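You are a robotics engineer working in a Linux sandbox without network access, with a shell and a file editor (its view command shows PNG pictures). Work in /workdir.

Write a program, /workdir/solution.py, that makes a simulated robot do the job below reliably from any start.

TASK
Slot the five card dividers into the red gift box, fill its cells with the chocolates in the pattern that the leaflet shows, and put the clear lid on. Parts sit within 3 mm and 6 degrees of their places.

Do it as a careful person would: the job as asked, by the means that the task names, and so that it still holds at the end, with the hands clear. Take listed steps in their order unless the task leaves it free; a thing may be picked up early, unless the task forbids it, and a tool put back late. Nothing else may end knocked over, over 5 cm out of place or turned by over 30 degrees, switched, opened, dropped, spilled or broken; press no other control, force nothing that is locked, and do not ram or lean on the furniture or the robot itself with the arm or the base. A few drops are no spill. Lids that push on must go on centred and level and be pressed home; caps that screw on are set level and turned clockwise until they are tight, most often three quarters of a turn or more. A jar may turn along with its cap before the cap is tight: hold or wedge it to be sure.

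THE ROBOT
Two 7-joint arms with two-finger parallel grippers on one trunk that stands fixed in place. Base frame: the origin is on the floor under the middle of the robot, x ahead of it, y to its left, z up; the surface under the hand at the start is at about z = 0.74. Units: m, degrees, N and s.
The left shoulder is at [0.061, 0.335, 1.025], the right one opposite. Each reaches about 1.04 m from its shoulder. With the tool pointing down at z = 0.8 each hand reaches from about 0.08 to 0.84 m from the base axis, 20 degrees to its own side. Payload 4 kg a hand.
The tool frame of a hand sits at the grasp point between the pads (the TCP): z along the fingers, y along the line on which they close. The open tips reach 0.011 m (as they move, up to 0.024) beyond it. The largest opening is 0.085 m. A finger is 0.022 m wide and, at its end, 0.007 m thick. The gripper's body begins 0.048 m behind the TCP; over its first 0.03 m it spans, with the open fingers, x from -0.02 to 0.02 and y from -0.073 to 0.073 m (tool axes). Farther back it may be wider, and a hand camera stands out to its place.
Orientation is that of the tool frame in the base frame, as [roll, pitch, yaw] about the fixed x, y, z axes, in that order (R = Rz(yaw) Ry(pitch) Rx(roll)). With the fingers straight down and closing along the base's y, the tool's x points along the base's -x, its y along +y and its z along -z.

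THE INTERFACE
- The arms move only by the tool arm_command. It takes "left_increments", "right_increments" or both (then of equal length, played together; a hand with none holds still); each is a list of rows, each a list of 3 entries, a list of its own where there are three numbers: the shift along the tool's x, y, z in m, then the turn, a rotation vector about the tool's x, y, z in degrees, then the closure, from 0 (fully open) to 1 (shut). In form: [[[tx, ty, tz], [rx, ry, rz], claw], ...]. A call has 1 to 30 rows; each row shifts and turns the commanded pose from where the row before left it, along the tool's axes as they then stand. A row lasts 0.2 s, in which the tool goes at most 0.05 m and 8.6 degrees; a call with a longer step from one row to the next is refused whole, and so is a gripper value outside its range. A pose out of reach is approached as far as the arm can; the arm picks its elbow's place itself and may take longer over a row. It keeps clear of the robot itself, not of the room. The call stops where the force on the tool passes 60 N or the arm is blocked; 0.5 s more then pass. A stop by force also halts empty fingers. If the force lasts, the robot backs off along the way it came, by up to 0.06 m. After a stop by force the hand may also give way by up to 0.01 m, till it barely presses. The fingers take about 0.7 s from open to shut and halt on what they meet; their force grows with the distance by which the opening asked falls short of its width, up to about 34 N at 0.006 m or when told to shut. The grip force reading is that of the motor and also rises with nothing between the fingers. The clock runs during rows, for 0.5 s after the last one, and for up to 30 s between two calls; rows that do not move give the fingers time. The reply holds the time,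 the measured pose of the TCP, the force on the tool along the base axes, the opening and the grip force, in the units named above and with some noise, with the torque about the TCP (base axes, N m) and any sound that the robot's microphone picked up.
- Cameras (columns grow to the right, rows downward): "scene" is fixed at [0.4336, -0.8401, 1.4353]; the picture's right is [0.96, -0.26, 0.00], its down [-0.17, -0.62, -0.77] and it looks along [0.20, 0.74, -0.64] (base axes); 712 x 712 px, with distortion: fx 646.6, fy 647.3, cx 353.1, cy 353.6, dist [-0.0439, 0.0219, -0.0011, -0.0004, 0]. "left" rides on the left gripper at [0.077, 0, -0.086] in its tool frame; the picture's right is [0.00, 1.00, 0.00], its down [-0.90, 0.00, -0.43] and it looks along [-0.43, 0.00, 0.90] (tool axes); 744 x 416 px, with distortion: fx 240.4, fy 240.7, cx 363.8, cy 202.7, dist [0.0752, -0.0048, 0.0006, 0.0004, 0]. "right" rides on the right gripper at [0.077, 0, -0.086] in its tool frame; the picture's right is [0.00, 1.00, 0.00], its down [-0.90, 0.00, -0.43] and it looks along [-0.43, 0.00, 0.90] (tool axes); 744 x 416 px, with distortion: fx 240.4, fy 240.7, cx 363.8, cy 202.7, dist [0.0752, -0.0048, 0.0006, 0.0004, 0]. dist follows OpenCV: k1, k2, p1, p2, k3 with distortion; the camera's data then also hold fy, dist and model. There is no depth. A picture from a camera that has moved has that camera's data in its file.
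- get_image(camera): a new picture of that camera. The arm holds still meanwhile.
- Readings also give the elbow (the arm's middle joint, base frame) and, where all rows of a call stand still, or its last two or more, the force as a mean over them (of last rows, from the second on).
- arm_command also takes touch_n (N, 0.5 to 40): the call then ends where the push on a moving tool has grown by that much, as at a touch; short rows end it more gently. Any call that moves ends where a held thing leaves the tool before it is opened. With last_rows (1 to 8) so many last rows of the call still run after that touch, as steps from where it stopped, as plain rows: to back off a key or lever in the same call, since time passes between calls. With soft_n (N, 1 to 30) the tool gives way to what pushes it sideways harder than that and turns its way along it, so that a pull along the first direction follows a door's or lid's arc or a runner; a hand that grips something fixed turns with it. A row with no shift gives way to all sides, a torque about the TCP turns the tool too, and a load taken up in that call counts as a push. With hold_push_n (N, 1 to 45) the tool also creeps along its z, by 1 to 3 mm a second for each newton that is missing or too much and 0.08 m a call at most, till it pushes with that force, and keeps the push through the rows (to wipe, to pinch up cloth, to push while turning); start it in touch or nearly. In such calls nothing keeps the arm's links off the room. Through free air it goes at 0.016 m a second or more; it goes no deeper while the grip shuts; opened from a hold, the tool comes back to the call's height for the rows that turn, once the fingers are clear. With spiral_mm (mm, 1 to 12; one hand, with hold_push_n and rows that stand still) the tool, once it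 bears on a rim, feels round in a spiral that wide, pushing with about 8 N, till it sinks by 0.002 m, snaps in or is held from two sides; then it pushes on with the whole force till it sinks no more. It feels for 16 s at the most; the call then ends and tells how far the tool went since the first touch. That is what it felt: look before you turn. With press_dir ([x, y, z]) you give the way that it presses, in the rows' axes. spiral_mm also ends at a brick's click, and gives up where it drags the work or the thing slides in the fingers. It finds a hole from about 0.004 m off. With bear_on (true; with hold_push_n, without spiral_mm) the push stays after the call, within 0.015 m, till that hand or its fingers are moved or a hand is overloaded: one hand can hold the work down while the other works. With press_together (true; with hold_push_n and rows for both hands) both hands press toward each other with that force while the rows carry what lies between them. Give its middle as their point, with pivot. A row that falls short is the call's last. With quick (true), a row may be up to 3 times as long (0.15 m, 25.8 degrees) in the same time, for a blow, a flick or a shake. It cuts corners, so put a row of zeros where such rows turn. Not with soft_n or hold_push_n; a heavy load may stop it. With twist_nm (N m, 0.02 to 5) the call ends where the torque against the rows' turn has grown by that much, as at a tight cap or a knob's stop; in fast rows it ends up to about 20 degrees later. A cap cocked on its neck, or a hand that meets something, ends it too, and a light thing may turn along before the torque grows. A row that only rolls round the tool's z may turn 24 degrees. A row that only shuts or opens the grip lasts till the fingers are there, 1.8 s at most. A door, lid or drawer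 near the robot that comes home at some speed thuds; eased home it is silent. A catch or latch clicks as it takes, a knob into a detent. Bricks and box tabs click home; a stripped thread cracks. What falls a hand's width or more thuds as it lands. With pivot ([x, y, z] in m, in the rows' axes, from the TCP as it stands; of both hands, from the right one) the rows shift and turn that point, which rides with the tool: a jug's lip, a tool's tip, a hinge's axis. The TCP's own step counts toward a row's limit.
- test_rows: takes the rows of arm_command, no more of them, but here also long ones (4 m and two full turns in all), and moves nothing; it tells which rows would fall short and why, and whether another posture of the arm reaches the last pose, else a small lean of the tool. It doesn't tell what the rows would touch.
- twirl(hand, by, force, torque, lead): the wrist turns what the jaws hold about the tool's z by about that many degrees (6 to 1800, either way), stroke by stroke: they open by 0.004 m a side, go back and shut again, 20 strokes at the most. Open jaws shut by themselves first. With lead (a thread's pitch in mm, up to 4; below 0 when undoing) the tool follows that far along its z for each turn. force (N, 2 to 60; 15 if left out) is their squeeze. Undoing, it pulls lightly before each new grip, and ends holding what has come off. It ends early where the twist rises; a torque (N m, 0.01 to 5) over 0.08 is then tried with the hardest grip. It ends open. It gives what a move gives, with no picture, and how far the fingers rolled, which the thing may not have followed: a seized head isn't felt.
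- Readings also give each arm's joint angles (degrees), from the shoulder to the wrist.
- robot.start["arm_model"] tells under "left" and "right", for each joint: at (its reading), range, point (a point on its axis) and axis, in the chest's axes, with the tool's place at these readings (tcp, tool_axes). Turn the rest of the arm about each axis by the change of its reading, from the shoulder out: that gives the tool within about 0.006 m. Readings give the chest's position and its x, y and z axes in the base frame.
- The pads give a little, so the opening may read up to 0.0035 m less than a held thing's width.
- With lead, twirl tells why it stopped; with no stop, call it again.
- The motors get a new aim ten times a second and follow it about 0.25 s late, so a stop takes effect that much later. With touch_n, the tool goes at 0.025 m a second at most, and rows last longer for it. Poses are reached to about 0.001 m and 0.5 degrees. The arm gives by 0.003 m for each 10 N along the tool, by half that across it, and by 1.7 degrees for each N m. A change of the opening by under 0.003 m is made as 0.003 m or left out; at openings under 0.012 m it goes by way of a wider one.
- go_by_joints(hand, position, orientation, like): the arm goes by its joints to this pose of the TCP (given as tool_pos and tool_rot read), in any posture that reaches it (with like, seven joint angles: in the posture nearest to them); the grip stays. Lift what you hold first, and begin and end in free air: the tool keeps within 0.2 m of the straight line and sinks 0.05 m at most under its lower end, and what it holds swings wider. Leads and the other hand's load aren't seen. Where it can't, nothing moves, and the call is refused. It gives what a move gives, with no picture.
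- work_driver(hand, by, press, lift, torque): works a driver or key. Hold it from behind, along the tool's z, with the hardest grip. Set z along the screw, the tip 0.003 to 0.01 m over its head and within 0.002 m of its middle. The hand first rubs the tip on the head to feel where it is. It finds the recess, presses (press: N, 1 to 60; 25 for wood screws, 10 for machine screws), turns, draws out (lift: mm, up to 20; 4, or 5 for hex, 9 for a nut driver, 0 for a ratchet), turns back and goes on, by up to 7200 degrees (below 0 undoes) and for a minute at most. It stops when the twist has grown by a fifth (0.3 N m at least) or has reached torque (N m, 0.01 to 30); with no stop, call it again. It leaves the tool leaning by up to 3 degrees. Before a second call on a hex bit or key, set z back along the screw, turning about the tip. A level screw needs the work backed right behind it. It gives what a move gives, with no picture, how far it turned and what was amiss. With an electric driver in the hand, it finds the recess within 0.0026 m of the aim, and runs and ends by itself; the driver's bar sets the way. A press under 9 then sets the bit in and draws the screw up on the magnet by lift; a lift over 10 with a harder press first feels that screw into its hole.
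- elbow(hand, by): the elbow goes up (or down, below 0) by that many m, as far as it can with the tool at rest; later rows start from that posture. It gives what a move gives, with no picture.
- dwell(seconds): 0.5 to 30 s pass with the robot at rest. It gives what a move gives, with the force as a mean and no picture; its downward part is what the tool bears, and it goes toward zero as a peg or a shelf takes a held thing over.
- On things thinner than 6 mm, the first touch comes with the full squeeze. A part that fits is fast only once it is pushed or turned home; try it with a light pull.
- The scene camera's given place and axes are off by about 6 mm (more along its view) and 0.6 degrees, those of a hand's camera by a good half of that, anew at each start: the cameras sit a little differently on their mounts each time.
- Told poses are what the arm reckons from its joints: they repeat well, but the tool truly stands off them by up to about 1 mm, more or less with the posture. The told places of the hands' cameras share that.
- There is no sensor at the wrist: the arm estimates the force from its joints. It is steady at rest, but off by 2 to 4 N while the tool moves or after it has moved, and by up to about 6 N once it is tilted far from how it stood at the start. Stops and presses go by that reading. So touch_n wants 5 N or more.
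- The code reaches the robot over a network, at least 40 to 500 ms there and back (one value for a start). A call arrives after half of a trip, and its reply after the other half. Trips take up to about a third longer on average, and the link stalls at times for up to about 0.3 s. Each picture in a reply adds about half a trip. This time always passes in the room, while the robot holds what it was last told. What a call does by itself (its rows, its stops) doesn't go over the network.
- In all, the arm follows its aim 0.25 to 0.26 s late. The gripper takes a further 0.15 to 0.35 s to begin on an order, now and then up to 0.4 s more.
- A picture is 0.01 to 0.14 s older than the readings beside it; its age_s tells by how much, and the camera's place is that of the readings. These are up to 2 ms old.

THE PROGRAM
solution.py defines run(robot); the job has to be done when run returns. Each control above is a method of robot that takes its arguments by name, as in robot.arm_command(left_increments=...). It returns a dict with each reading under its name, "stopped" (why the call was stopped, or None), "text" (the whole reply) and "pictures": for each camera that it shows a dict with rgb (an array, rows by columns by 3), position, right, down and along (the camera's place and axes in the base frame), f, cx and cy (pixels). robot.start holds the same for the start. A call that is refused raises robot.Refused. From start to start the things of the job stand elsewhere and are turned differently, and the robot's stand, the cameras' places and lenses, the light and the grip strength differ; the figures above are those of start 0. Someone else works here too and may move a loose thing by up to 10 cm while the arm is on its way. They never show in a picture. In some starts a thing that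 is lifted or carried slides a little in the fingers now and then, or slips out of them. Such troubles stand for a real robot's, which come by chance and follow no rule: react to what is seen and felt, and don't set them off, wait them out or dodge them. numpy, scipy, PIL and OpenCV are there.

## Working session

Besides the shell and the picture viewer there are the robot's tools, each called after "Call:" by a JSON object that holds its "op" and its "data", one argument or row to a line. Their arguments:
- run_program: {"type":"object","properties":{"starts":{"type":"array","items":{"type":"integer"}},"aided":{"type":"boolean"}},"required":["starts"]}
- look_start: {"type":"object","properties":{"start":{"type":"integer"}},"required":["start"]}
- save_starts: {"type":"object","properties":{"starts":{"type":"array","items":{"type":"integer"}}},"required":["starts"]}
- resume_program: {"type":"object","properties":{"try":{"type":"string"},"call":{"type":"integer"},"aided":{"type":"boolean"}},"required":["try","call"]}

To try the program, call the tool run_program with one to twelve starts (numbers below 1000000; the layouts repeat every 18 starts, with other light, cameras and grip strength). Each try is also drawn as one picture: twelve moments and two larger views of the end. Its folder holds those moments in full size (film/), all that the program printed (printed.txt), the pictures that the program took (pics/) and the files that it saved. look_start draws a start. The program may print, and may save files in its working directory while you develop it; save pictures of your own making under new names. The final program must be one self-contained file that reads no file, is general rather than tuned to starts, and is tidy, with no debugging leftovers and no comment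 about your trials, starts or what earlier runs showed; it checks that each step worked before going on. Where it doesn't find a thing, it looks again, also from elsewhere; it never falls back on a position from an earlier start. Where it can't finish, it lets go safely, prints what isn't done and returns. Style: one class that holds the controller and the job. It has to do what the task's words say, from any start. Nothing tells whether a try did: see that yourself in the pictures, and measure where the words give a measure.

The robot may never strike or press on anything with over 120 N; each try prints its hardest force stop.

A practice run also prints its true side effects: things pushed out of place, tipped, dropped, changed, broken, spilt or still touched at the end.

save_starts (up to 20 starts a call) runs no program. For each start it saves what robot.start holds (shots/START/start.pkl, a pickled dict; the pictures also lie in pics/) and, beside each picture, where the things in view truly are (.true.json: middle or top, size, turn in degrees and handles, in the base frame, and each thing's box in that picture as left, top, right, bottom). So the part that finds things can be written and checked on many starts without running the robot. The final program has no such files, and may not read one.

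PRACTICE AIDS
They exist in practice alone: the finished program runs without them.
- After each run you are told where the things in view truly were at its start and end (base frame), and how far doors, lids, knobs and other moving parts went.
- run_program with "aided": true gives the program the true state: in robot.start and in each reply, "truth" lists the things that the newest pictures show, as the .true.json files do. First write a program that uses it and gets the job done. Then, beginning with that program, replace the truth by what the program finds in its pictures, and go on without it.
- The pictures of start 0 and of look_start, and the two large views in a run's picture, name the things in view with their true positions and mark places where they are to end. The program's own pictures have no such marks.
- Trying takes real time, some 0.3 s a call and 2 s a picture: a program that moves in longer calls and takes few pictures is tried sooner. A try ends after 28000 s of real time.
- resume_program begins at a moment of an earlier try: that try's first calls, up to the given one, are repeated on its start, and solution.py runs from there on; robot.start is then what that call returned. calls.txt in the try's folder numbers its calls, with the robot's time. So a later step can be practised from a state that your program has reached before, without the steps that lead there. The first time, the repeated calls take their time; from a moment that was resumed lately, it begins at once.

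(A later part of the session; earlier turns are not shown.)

```bash
cd /workdir/dev && python rep_tilt.py 050
```

```text
2018  3(0.0),2(5.8),0(5.4)>3(-0.6),0(4.7),1(4.4)>0,0(5.0),1(5.1)>0(1.8),3,0(5.9)>2,1(4.3),0(5.4)>0,2(3.3),0(4.7)>1,0(4.9),1(4.8)>0(1.3),0(4.5),7(2.0)>0(1.6),0(4.6),2(4.3)>2,0(4.9),0(5.2)>1,0(4.9),0(4.7)>3,0(4.7),0(5.6)>4(0.9),0(5.4),0(5.6)>2,1(4.3),0(5.7)>0(1.8),0(4.5),0(5.6)>0(3.8),0(4.8),2(4.4)>0(2.1),1(4.9),5(1.6)>0(2.0),0(5.0),2(4.2)>2,0(4.6),4>3,0(4.7),0(5.1)>2,0(4.7),0(5.3)>3(0.0),3(6.4),2(6.6)>1(2.7),0(5.2),0(5.4)>0,0(4.9),0(5.0)>0(2.0),0(5.0),1(4.9)>0(1.5),1(5.2),4(2.2)>0(1.8),0(4.7),3>2,1(4.1),0(5.2)>4(0.3),0(4.8),0(5.7)>2,0(4.4),0(5.0)>1(2.6),2(6.1),0(4.9)>0,0(4.5),1(3.9)>0,0(4.5),1(4.0)>0(2.6),0(4.7),0(5.1)>2,0(5.0),0(5.1)>0,1(4.1),0(4.3)>0,0(4.8),3>0,0(4.7),1(4.2)>0,0(3.8),2>0(1.5),6,0(4.4)>1,0(4.6),0(4.4)>0,0(4.7),0(4.4)
2024  2,0,3>1,0,0 0,1,0 0,0(-2.9),0>0,0,1 2(-0.6),3,2 2(4.1),5,1>1,0,0 0,0,7>0,0,1 0(1.4),0,1 1(-3.1),0,4(0.6)>0,0,0(2.6)>0,0,0(1.6) 0,1,1 6,0,5(0.0)>0(-2.7),0,0(1.5)>0(-3.9),0,2>0,0,0 0(-4.2),0,1>0(-2.3),0,0 1(-2.4),0,0 0(3.2),4,2(-0.5)>0,0,0
2038  0(-4.5),0,0(4.0)>0(-3.5),2,1(2.3)>0(-4.9),0,1(3.1)>4,4(0.7),1(3.2)>0(-4.9),5(-0.2),0(3.5)>0(-4.4),6(1.3),0(3.9)>0(-3.6),4(0.4),0(1.8)>0(-2.9),8(1.2),2(3.4)>2(-5.8),0,0(2.8)>3(-4.8),2(0.5),0(2.7)>0(-2.5),4(2.6),2>1(-3.6),0,0(2.7)>0(-3.4),0,0(1.9)>0(-4.4),0,0(3.5)>0(-2.9),0,3>0(-3.3),0,1(3.4)>0(-4.2),0,0>0(-4.4),0,4>1(-3.7),0,0(2.3)>0(-3.9),0,0(2.9)>0(-4.2),2,2(3.7)>0,0,0(3.1)>5(-6.4),6(-2.9),0>0(-4.4),2,3>0(-4.0),0,0(3.8)>0(-2.9),0,0(4.6)>1(-3.9),2,0>0(-4.2),0,0>0(-4.4),2(0.3),5>0(-3.5),0,0(3.4)>0(-4.2),0,0(3.8)>0(-2.3),0,0(3.7)>0(-3.6),0,0(3.2)>0(-4.7),1,0(3.6)>0(-4.6),0,0(3.2)>0(-4.5),0,2>7(0.7),1,0(3.4)>7(0.0),1,0 7(1.4),0,1(3.9)>4(-2.5),0,0(3.8)>0(-4.8),1,0(4.5)
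2040  0,0,0 0,7,0>0,0,0 0,0,0 1,1,0 1,0,0 1,0,1 0,0,0 0,0,0 0,0,0 2(3.4),0,0>0,0,0 1,3(-0.3),0 0,0,5(0.1) 4,2,6(-0.5)>0,0,3(-1.1) 0,0,0
0 241 [0.  2.3 5.9]
1 48 [0.2 2.6 5.2]
2 35 [0.3 2.7 6.6]
3 16 [0.  2.6 6.4]
4 13 [0.3 2.4 5.1]
5 7 [0.  2.6 6.4]
6 5 [0.5 3.6 7.1]
7 6 [0.  3.  7.3]
8 1 [1.2 1.2 1.2]
fixed [80  7  2  2  1  0  1  1] others [31 18 19  9  9  3  2  2  1]
```

```bash
cd /workdir; wc -l src/*.py; cat src/e_bars.py; cat dev/x_tilt.py; cat dev/rep_tilt.py; cat dev/lib.py
```

```text
   72 src/a_head.py
  141 src/b_view.py
  111 src/c_box.py
  230 src/d_choc.py
  151 src/e_bars.py
   66 src/f_leaflet.py
  101 src/g_plan.py
  865 src/h_job.py
 1737 total
# ---------------------------------------------------------------- dividers and the lid's ribbon

# A bar's top and seat are the heights of its top where it lies ready and where it belongs. The
# fingertips go to bite below its top, opened to the first of its jaws. The hand takes it down to
# stop above its seat: a divider falls the last bit, as a held one would wedge the others askew.
# A bow stands higher than its ribbon, and so is no guide to the ribbon's line.
CARD = dict(colour='card', faintest=0.2, hue=(0, 1, -1), width=0.002, depth=0.016, bow=0,
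            top=0.024, seat=0.020, bite=0.007, stop=0.007, jaws=(0.014, 0.002), stand_off=0.06)
SATIN = dict(colour='pink', faintest=0.4, hue=(1, -1, 0), width=0.0105, depth=0, bow=0.022,
             top=0.031, seat=0.035, bite=-0.002, stop=-0.003, jaws=(0.055, 0.032), stand_off=0.08)
LONG = SimpleNamespace(name='long divider', length=0.158, notches=(-0.04, 0, 0.04), notches_up=True, **CARD)
SHORT = SimpleNamespace(name='short divider', length=0.118, notches=(-0.02, 0.02), notches_up=False, **CARD)
RIBBON = SimpleNamespace(name='lid', length=0.131, **SATIN)
SLOTS = [(LONG, (0, y, 0)) for y in (0.02, -0.02)] + [(SHORT, (x, 0, 90)) for x in (0, 0.04, -0.04)]
LID_SIZE = np.array([0.0655, 0.0855])


def rough_bars(views, bar):
    """The poses of the long, narrow patches of this bar's colour and length, the likeliest first."""
    found = []
    for view in views:
        plan = plan_of([view], bar.colour, TABLE + bar.top - bar.depth / 3)[0]
        patches = cv2.morphologyEx(np.uint8(plan > bar.faintest), cv2.MORPH_CLOSE, np.ones((4, 4)))
        _, labels, stats, _ = cv2.connectedComponentsWithStats(patches)
        for label in 1 + np.flatnonzero(stats[1:, cv2.CC_STAT_AREA] > 50):
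            places = PLAN[labels == label]
            axes = np.linalg.svd(places - places.mean(0), full_matrices=False)[2]
            spread = places @ axes.T
            length, width = np.ptp(spread, axis=0)
            if abs(length - bar.length) < 0.018 and width < 0.02 + 3 * bar.width:
                middle = [(spread[:, 0].min() + spread[:, 0].max()) / 2, spread[:, 1].mean()] @ axes
                pose = np.array([*middle, TABLE + bar.top, yaw_of(axes[0])])
                found.append((unit(pose[:3] - view.eye)[2] + 10 * abs(length - bar.length), *pose))
    return [np.array(pose) for _, *pose in sorted(found)]


def trace_bar(view, bar, pose, reach, slide=np.inf):
    """The pose and excess length of the bar whose top is level with this pose and within reach of it.

    What looks like an end, but is farther than slide from where one should be, is taken to be hidden.
    """
    step = 0.0004
    along = np.arange(-bar.length / 2 - 0.03, bar.length / 2 + 0.03, step)
    for reach in (reach, 0.002, 0.002):
        across = lattice(reach + bar.width / 2 + 0.001, step, np.eye(1))[:, 0]
        grid = np.dstack([*np.meshgrid(along, across), np.zeros((len(across), len(along)))])
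        rgb, clear = colours_at(view, in_box(pose, grid))
        strip = rgb @ PURPLE * (1 if bar is RIBBON else -1)
        strip = cv2.blur(strip - np.maximum(strip[:2].mean(0), strip[-2:].mean(0)), (3, 1))
        peak, in_sight = strip.max(0), (clear.min(0) > 0.9) & (abs(along) >= bar.bow)
        used = (peak > max(12, np.percentile([0, *peak[in_sight]], 80) / 2.5)) & in_sight
        if used.sum() * step < 0.2 * bar.length:
            return None
        weights = np.maximum(strip - peak / 2, 0)[:, used]
        middles = across @ weights / weights.sum(0)
        offset, slope = least_squares(lambda x: x[0] + x[1] * along[used] - middles, [np.median(middles), 0],
                                      loss='cauchy', f_scale=0.0005).x
        pose = np.append(in_box(pose, [0, offset, 0]), pose[3] + np.degrees(slope))

    core = abs(across) < bar.width / 2
    lit = strip[core].mean(0) > np.median(peak[used]) / 3
    lit = np.flatnonzero(cv2.morphologyEx(np.uint8(lit), cv2.MORPH_OPEN, np.ones(15)))
    if len(lit) == 0:
        return None
    rise = np.gradient(gaussian_filter1d(np.log(rgb[core].mean(0) + 20) @ bar.hue, 1.0))
    ends, free = np.zeros(2), np.zeros(2, bool)
    for side, (end, out) in enumerate(((lit[0], -1), (lit[-1], 1))):
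        near = np.clip(end + out * np.arange(-16, 6), 0, len(along) - 1)
        fall = np.maximum(-out * rise[near], 0) + 1e-9
        fall = np.maximum(fall - 0.6 * fall.max(), 0) * (abs(near - near[fall.argmax()]) < 5)
        ends[side], free[side] = np.average(along[near], weights=fall), clear[len(across) // 2, near[-1]] > 0.9
    free &= abs(ends - [-bar.length / 2, bar.length / 2]) < slide
    if not free.any():
        return None
    eye = (view.eye - pose[:3]) @ turned(pose[3])
    ends += 0.6 * np.clip(ends - eye[0], [0, -1], [1, 0]) * bar.depth / eye[2]    # an end that shows its face
    weights = free / np.hypot(ends - eye[0], eye[2]) ** 3
    middle = np.average(ends + [bar.length / 2, -bar.length / 2], weights=weights)
    return SimpleNamespace(pose=np.append(in_box(pose, [middle, 0, 0]), pose[3]), whole=free.all(),
                           excess=np.ptp(ends) - bar.length)


def top_and_foot(view, bar, pose):
    """How far a seated divider's top and foot stand aside of this pose, from a picture that shows a face of it."""
    along, across = np.linspace(-0.42, 0.42, 60) * bar.length, np.arange(-100, 101) * 0.0002
    grid = np.dstack([*np.meshgrid(along, across), np.zeros((len(across), len(along)))])
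    rgb, clear = colours_at(view, in_box(pose, grid))
    _, aside, height = (view.eye - pose[:3]) @ turned(pose[3])
    face, scale = np.sign(aside) * bar.width / 2, (height + bar.depth) / height
    rise = np.gradient(cv2.GaussianBlur(rgb[..., 2], (3, 5), 0), axis=0) * np.sign(aside)
    offsets = []
    for place, slope in ((-face, -rise), (aside + (face - aside) / scale, rise)):
        slope = np.maximum(slope, 0) * (abs(across - place) < 0.0035)[:, None]
        weights = np.maximum(slope - 0.6 * slope.max(0), 0) + 1e-9
        offsets.append(across @ weights / weights.sum(0) - place)
    top, foot = np.array(offsets)[:, clear.min(0) >= np.median(clear.min(0))] * [[1], [scale]]
    return np.median(top), np.median(top) + np.median(foot - top)


def rough_strays(views, bar, near):
    """Yields the poses of the patches near a place that may be this divider, however it lies."""
    def stencil(along, across):
        beside, in_line = along < bar.length / 2 - 0.004, across < 0.006
        return (share(beside & in_line) - share(beside & (abs(across - 0.014) < 0.003)) / 2
                - share(in_line & (abs(along - bar.length / 2 - 0.012) < 0.004)) / 2)

    plan = plan_of(views, 'card', TABLE + 0.015)[0]
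    plan *= ramp(np.linalg.norm(PLAN - near[:2], axis=-1), 0.5, 0.07)
    for _ in range(3):
        (x, y, yaw), score = best_match(plan, stencil)
        note('rough', np.array([x * 1e3, y * 1e3, yaw]), score)
        if score < 0.1:
            return
        pose = np.array([x, y, TABLE + 0.015, yaw])
        yield pose
        plan[beyond(pose, [bar.length / 2, 0.008], PLAN) < 0] = 0


def fit_stray(views, bar, pose):
    """A divider near this pose, from several pictures: its middle, its line and the way to its top edge."""
    images = [(2 * likeness(view.rgb, 'card') - 1) * view.clear for view in views]
    stations, strands = np.linspace(-0.495, 0.495, 32) * bar.length, np.linspace(-0.85, 0.85, 7)

    def placed(x):
        return in_box(pose, x[:3].T), Rotation.from_euler('xyz', x[3:].T + [0, 0, pose[3]], degrees=True).as_matrix()

    def cover(x):
        """For each trial pose: the card less the background inside its outlines, and their whole area."""
        middles, axes = placed(x)
        lines, score, area = middles[:, None] + stations[:, None] * axes[:, None, :, 0], 0, 0
        for view, image in zip(views, images):
            aside = np.cross(axes[..., 0], middles - view.eye)
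            half = abs(np.einsum('ni,nij->nj', unit(aside), axes)) @ [[0], [bar.width / 2], [bar.depth / 2]]
            points = lines[:, :, None] + strands[:, None] * (half * unit(aside))[:, None, None]
            areas = half * np.linalg.norm(aside, axis=1)[:, None] / np.linalg.norm(lines - view.eye, axis=2) ** 3
            score, area = score + np.sum(areas * sample(image, project(view, points)).mean(2), 1), area + areas.sum(1)
        return score, area

    bounds = [(-0.03, 0.03), (-0.02, 0.02), (-0.016, 0.03), (-110, 110), (-20, 20), (-12, 12)]
    best = differential_evolution(lambda x: -cover(x)[0], bounds, strategy='rand1bin', maxiter=200, popsize=20,
                                  tol=1e-3, mutation=0.6, recombination=0.9, seed=0, polish=False,
                                  vectorized=True, updating='deferred').x
    middle, axes = placed(best)
    along, edge = axes[:, 0], axes[:, 2] * np.sign(axes[2, 2])
    stretches = middle + np.add.outer(bar.notches, np.arange(-14, 15) * 0.0004)[..., None] * along
    dips = [np.median([np.ptp(colours_at(view, stretches + 0.005 * side)[0] @ PURPLE, axis=1) for view in views])
            for side in (edge, -edge)]
    top = edge if (dips[0] > dips[1] + 10) == bar.notches_up else -edge
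    middle -= UP * (0.0025 + 0.002 * edge[2])    # blur makes it look nearer than it is
    note('stray', bar.name, middle * 1e3, along, top, np.divide(*cover(best[:, None]))[0], np.array(dips))
    return SimpleNamespace(middle=middle, along=along, top=top) if np.divide(*cover(best[:, None])) > 0.25 else None
job.use('left')
for bar, slot in SLOTS:
    job.fit_bar(bar, slot)
rng=np.random.default_rng(int(job.robot.start['left_tool_pos'][0]*1e6))
for i in range(14):
    for k in range(3):
        lean,pose,slot=job.worst_lean()
        if lean<2.5: break
        note('FIX',slot[0]); job.reseat(pose,slot)
    bar,slot=SLOTS[2+i%3]
    job.rise()
    hold=job.grip_bar(bar,job.slot_pose(bar,slot),slot,0.014)
    if hold is None: note('NOGRIP'); continue
    job.shift(UP*0.03,step=0.01)
    off=(slot[0]+rng.choice([-1,1])*rng.uniform(0.0007,0.0015),slot[1]+rng.uniform(-0.0005,0.0005),slot[2])
    note('TRIAL',i,(off[0]-slot[0])*1e3)
    if job.slot_in(bar,off,hold): job.press_home(bar,slot)
    else: note('NOTIN'); break
    job.rise()
from lib import *
import os,collections
A=[];F=[]
for run in sorted(sum([glob.glob('/workdir/runs/'+r+'*') for r in sys.argv[1:]],[])):
    L=LOGS(run); out=[]; P=[]; cur=[]; fix=None
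    for e in L:
        if e['kind']=='pic': P.append(e)
        if e['kind']!='note': continue
        a=e['args']
        if a[0]=='lean':
            box=P[-1]['box']; t=None
            if P[-1].get('truth'):
                S=[t for p in P[-2:] for t in p['truth'] if 'short' in t['name']]
                t=min(S,key=lambda t:np.linalg.norm((in_box(box,[a[1],0,0])-t['centre'])[:2]))['tilt']
                A.append((t,a[2]))
            cur.append((a[1],t,a[2]))
            if len(cur)==3:
                cur.sort(); s=','.join('%s'%c[1] if c[1] is not None and abs(c[1]-abs(c[2]))<1.3 else '%s(%.1f)'%('' if c[1] is None else c[1],c[2]) for c in cur)
                out.append(('>' if fix is not None else ' ')+s)
                if fix is not None and t is not None: F.append(([c[1] for c in cur if c[0]==fix][0],max(c[1] for c in cur if c[0]!=fix)))
                cur=[]; fix=None
        if a[0]=='FIX': fix=a[1]
        if a[0] in('NOGRIP','NOTIN','FAILED','STOPPED'): out.append(' %d:%s'%(e['n'],a[0]))
    print(run.split('start')[-1],''.join(out))
if A:
    A=np.array(A)
    for t in np.unique(A[:,0]): m=abs(A[A[:,0]==t,1]); print(int(t),len(m),np.round([m.min(),m.mean(),m.max()],1))
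if F: F=np.array(F); print('fixed',np.bincount(F[:,0]),'others',np.bincount(F[:,1]))
import sys,glob; sys.path.insert(0,'/workdir/dev')
from data import *
exec(''.join(open(f).read() for f in sorted(glob.glob('/workdir/src/*.py'))))
def V(s,mount=np.zeros(6)):
    h=s['cam']; l=s['last']
    v=make_view(s,np.array(l[h+'_tool_pos']),Rotation.from_euler('xyz',l[h+'_tool_rot'],degrees=True).as_matrix(),l[h+'_opening'],mount); v.tag=s.get('tag'); v.truth=s.get('truth'); return v
def tbox(s):
    t=[t for t in s['truth'] if 'box' in t['name']]; return np.array([*t[0]['centre'][:2],0.74,t[0]['yaw']]) if t else None
def berr(b,t): return None if b is None else np.round([*(b[:3]-t[:3])*1e3,wrap(b[3]-t[3],180)],1)
np.set_printoptions(suppress=True,linewidth=200)
def LOGS(run):
    d=run if run.startswith('/') else '/workdir/runs/'+run
    L=pickle.load(open(d+'/log.pkl','rb'))
    for e in L: e['dir']=d
    for e,f in zip([e for e in L if e['kind']=='pic'][::-1],sorted([f for f in glob.glob(d+'/pics/*.png') if '/000_' not in f],key=lambda f:-int(f.split('/')[-1].split('_')[0]))): e['file']=f
    return L
def PV(e):
    s=dict(e); s['rgb']=cv2.imread(e['file'])[...,::-1]
    v=V(s,np.zeros(6) if e['mount'] is None else e['mount']); h=e['cam']; l=e['last']
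    v.tcp=np.array(l[h+'_tool_pos']); v.R=Rotation.from_euler('xyz',l[h+'_tool_rot'],degrees=True).as_matrix(); v.opening=l[h+'_opening']; v.n=e['n']; v.box=e['box']; return v
def PICS(run,tag=None): return [e for e in LOGS(run) if e['kind']=='pic' and (tag is None or e['tag']==tag)]
def PN(run,n): return PV([e for e in PICS(run) if e['n']>=n][0])
def show(run,ns,cols=3,sc=0.8,crop=None,mask=False):
    ims=[];lab=[]
    for n in ns:
        v=PN(run,n); im=v.rgb.copy()
        if mask: im[cv2.morphologyEx(v.clear,cv2.MORPH_GRADIENT,np.ones((2,2)))>0]=(0,255,255)
        ims.append(im if crop is None else im[crop[1]:crop[3],crop[0]:crop[2]]); lab.append('%d %s'%(v.n,v.tag))
    grid(ims,cols,'/workdir/v/a.jpg',lab,sc)

NOTES=[]
def note(*a): NOTES.append(a)
def cells(items,cols=6,sc=1.3,half=0.04):
    """Top-down close-ups of (run, n, cell index) with the fitted content."""
    ims=[];lab=[]
    for run,n,i in items:
        v=PN(run,n); b=fit_box(v,v.box); b=v.box if b is None else b; k=int(half/0.0004)
        g=np.dstack([*np.meshgrid(np.arange(-k,k)*0.0004,-np.arange(-k,k)*0.0004),np.full((2*k,2*k),MIDDLE)])+CELLS[i]
        im=np.ascontiguousarray(colours_at(v,in_box(b,g))[0]); c=cell_content(v,in_box(b,CELLS[i])); cv2.drawMarker(im,(k,k),(0,255,0),cv2.MARKER_CROSS,8)
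        if c: o=(c.middle-in_box(b,CELLS[i]))@turned(b[3])/0.0004; cv2.circle(im,(int(k+o[0]),int(k-o[1])),34,(0,255,255) if c.upright else (255,0,0),1)
        ims.append(im); lab.append('%s %d %s'%(run[9:],v.n,[round(float(x),2) for x in NOTES[-1] if not isinstance(x,str)]))
    grid(ims,cols,'/workdir/v/a.jpg',lab,sc)
def exams(run):
    """(kind, note args, two views) of each examine call."""
    P=[];out=[]
    for e in LOGS(run):
        if e['kind']=='pic' and e['tag']=='examine': P.append(e)
        if e['kind']=='note' and e['args'][0]=='examine': out.append((e['args'][1],e['args'],P[-2:]))
    return out
def closeup(v,p,half=0.028):
    s=unit(p-v.eye); a=unit(np.cross(v.axes[:,1],s)); k=np.arange(-100,100)*half/100
    return np.ascontiguousarray(colours_at(v,p+np.dstack(np.meshgrid(k,k))@np.array([a,np.cross(s,a)]))[0])
```

```bash
cd /workdir; cat src/a_head.py src/b_view.py
```

```text
"""Fills a gift box: five card dividers, twelve chocolates as on the leaflet, and the lid."""
from contextlib import suppress
from itertools import product
from types import SimpleNamespace

import cv2
import numpy as np
from scipy.ndimage import gaussian_filter1d
from scipy.optimize import differential_evolution, least_squares
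from scipy.spatial.transform import Rotation

# The robot. Lengths are in metres and angles in degrees throughout.
SHOULDER = {'left': np.array([0.061, 0.335, 1.025]), 'right': np.array([0.061, -0.335, 1.025])}
SIDE = {'left': 1, 'right': -1}
OTHER = {'left': 'right', 'right': 'left'}
UPPER_ARM, FOREARM, HAND = 0.421, 0.314, 0.3095
FULL_OPENING = 0.0853
FINGER_WIDTH = 0.022

# The things. Heights count from the table.
TABLE = 0.74
SLAB, CLUTTER = 0.012, 0.038    # the marble slab, and the tallest thing that lies about
TABLE_RGB = np.array([127.0, 100.0, 83.0])
PURPLE = np.array([0.77, -2.0, 1.23])    # a blend of r, g, b that is zero on wood and on grey
BOX_INSIDE = np.array([0.080, 0.060])
BOX_OUTSIDE = np.array([0.0827, 0.0627])
BOX_FLANGE = np.array([0.0905, 0.0705])
BOX_FLOOR, BOX_RIM = 0.004, 0.022
CELLS = np.array([(x, y, BOX_FLOOR) for y in (0.04, 0, -0.04) for x in (-0.06, -0.02, 0.02, 0.06)])
UP = np.array([0.0, 0.0, 1.0])
LEVEL = np.eye(3)[:2]


# ---------------------------------------------------------------- geometry

def unit(v):
    return v / np.linalg.norm(v, axis=-1, keepdims=True)


def heading(yaw):
    """The level unit vector at this yaw."""
    return np.array([np.cos(np.radians(yaw)), np.sin(np.radians(yaw)), 0.0])


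def yaw_of(v):
    return np.degrees(np.arctan2(v[1], v[0]))


def wrap(angle, period=360):
    return (angle + period / 2) % period - period / 2


def turned(yaw):
    """The axes of a thing that stands upright at this yaw."""
    return np.column_stack([heading(yaw), heading(yaw + 90), UP])


def tool_axes(yaw, tilt=0.0):
    """Fingers down, the camera behind them looking toward yaw; tilt swings the tips that way."""
    c, s = np.cos(np.radians(tilt)), np.sin(np.radians(tilt))
    return turned(yaw) @ np.array([[-c, 0, s], [0, 1, 0], [-s, 0, -c]])


def tip_reach(opening):
    """How far the fingertips stand beyond the tool point."""
    return np.interp(opening, [0.017, 0.029, 0.038, 0.051, 0.068, 0.085],
                     [0.0242, 0.0237, 0.0227, 0.0205, 0.0167, 0.0106])


def corner_drop(tilt):
    """How far a leaning fingertip's corner hangs under its middle."""
    return FINGER_WIDTH / 2 * abs(np.sin(np.radians(tilt)))
# ---------------------------------------------------------------- pictures

def make_view(picture, tool_pos, tool_rot, opening, mount):
    """A picture, levelled on the table's colour, with its camera and the pixels the hand hides."""
    rgb = picture['rgb'].astype(np.float32)
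    coarse = rgb[::3, ::3].reshape(-1, 3)
    r, g, b = coarse.T
    wood = (r > 1.12 * g) & (r < 1.6 * g) & (g > 1.03 * b) & (g < 1.6 * b) & (g > 35)
    if wood.sum() > 500:
        rgb *= (TABLE_RGB / np.median(coarse[wood], axis=0)).astype(np.float32)
    axes = np.column_stack([picture['right'], picture['down'], picture['along']])
    view = SimpleNamespace(
        rgb=rgb, told=(np.array(picture['position']), Rotation.from_matrix(axes).as_matrix()),
        focal=np.array([picture['f'], picture.get('fy', picture['f'])]),
        centre=np.array([picture['cx'], picture['cy']]),
        dist=np.array(picture.get('dist', np.zeros(5)), float))
    set_mount(view, mount)

    view.clear = np.ones(rgb.shape[:2], np.float32)
    tip, gap = tip_reach(opening), opening / 2
    parts = [[(0.016, -0.022, 0.022, -0.053), (0.034, -0.036, 0.036, -0.069)]]
    for side in (-1, 1):
        pad = (0.011, side * gap, side * (gap + 0.008), tip)
        heel = (0.012, side * gap, side * (gap + 0.016), tip - 0.038)
        joint = (0.016, side * (gap + 0.002), side * (gap + 0.028), tip - 0.046)
        root = (0.020, side * 0.011, side * (gap / 4 + 0.055), -0.068)
        parts += [[pad, heel], [joint, root]]
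    for part in parts:
        corners = [(sign * x, y, z) for x, *ys, z in part for y in ys for sign in (-1, 1)]
        hide(view, np.array(corners) @ tool_rot.T + tool_pos)
    return view


def hide(view, corners):
    """Marks the pixels that a body with these corners covers as not to be used."""
    cv2.fillConvexPoly(view.clear, cv2.convexHull(np.int32(np.round(project(view, corners)))), 0)


def set_mount(view, mount):
    """Corrects the told camera pose by a shift and a rotation vector in the camera's axes."""
    position, axes = view.told
    view.eye = position + axes @ mount[:3]
    view.axes = axes @ Rotation.from_rotvec(mount[3:]).as_matrix()


def project(view, points):
    q = (points - view.eye) @ view.axes
    depth = np.maximum(q[..., 2], 1e-3)
    x, y = q[..., 0] / depth, q[..., 1] / depth
    r2 = np.minimum(x * x + y * y, 4.0)
    k1, k2, p1, p2, k3 = view.dist
    bend = 1 + r2 * (k1 + r2 * (k2 + r2 * k3))
    bent = np.stack([x * bend + 2 * p1 * x * y + p2 * (r2 + 2 * x * x),
                     y * bend + 2 * p2 * x * y + p1 * (r2 + 2 * y * y)], axis=-1)
    return np.clip(bent * view.focal + view.centre, -2e4, 2e4)


def on_level(view, pixels, z):
    """Where the rays through these pixels meet the level plane at z."""
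    (fx, fy), (cx, cy) = view.focal, view.centre
    matrix = np.array([[fx, 0, cx], [0, fy, cy], [0, 0, 1]])
    flat = cv2.undistortPoints(np.reshape(pixels, (-1, 1, 2)).astype(float), matrix, view.dist)[:, 0]
    rays = np.column_stack([flat, np.ones(len(flat))]) @ view.axes.T
    return view.eye + rays * ((z - view.eye[2]) / np.minimum(rays[:, 2:], -1e-3))


def sample(image, pixels):
    grid = pixels.reshape(len(pixels), -1, 2).astype(np.float32)
    values = cv2.remap(image, grid[..., 0], grid[..., 1], cv2.INTER_LINEAR)
    return values.reshape(pixels.shape[:-1] + image.shape[2:])


def colours_at(view, points):
    """The colours seen at these points, and how freely each is seen (0 to 1)."""
    pixels = project(view, points)
    return sample(view.rgb, pixels), sample(view.clear, pixels)


def ramp(x, none, full):
    return np.clip((x - none) / (full - none), 0, 1)


def likeness(rgb, kind):
    """How much each colour is that of this kind of thing, from 0 to 1."""
    r, g, b = np.moveaxis(rgb + 3, -1, 0)
    warm, blue = np.log(r / g), np.log(b / g)
    purple = warm + 1.26 * blue    # zero on wood and on grey, below zero on yellow
    if kind == 'red':
        return ramp(purple, 0.16, 0.36) * ramp(r, 25, 40)
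    if kind == 'pink':
        return ramp(purple, 0.22, 0.5) * ramp(r, 55, 85)
    if kind == 'berry':
        return ramp(warm, 0.8, 1.15)
    if kind == 'gold':
        return ramp(purple, -0.3, -0.8) * ramp(r, 30, 50)
    if kind == 'card':
        return ramp(rgb @ [0.47, -2.0, 1.69], -15, -55)    # zero on wood and on the box's cream floor
    if kind == 'white':
        return ramp(purple, -0.04, -0.13) * ramp(warm, 0.2, 0.13) * ramp(g, 80, 130) * ramp(purple, -0.55, -0.35)
    if kind == 'dark':
        return ramp(g, 78, 50) * ramp(purple, 0.45, 0.3) * ramp(purple, -0.6, -0.3)
    if kind == 'pale':
        return ramp(warm, 0.2, 0.1) * ramp(g, 110, 150) * ramp(purple, -0.45, -0.3)
    if kind == 'marble':
        return ramp(abs(purple), 0.12, 0.06) * ramp(warm, 0.12, 0.06) * ramp(g, 60, 80)
    return ramp(abs(purple), 0.16, 0.09) * ramp(warm, 0.05, 0.12) * ramp(g, 38, 55) * ramp(g, 190, 160)


PLAN_STEP = 0.002
PLAN = np.dstack(np.meshgrid(np.arange(0.2, 1.05, PLAN_STEP), np.arange(-0.62, 0.62, PLAN_STEP)))


def plan_of(views, kind, z):
    """The table from above: the likeness to a kind at height z, and where it was seen at all."""
    points = np.dstack([PLAN, np.full(PLAN.shape[:2], z)])
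    total, weight = 0, 0
    for view in views:
        rgb, clear = colours_at(view, points)
        steep = clear * ramp(unit(view.eye - points)[..., 2], 0.42, 1.0) ** 2
        total, weight = total + steep * likeness(rgb, kind), weight + steep
    return np.float32(total / np.maximum(weight, 1e-6)), np.float32(weight > 1e-4)


def best_match(plan, stencil):
    """The place, yaw and score at which stencil(along, across) answers most on the plan."""
    span = np.arange(-55, 56) * PLAN_STEP
    grid = np.dstack(np.meshgrid(span, span))
    found = []
    for yaw in range(0, 180, 4):
        along, across = np.moveaxis(abs(grid @ turned(yaw)[:2, :2]), -1, 0)
        answer = cv2.filter2D(plan, -1, np.float32(stencil(along, across)), borderType=cv2.BORDER_CONSTANT)
        _, score, _, (col, row) = cv2.minMaxLoc(answer)
        found.append((score, *PLAN[row, col], yaw))
    score, *pose = max(found)
    return np.array(pose), score


def share(mask):
    return mask / mask.sum()
```

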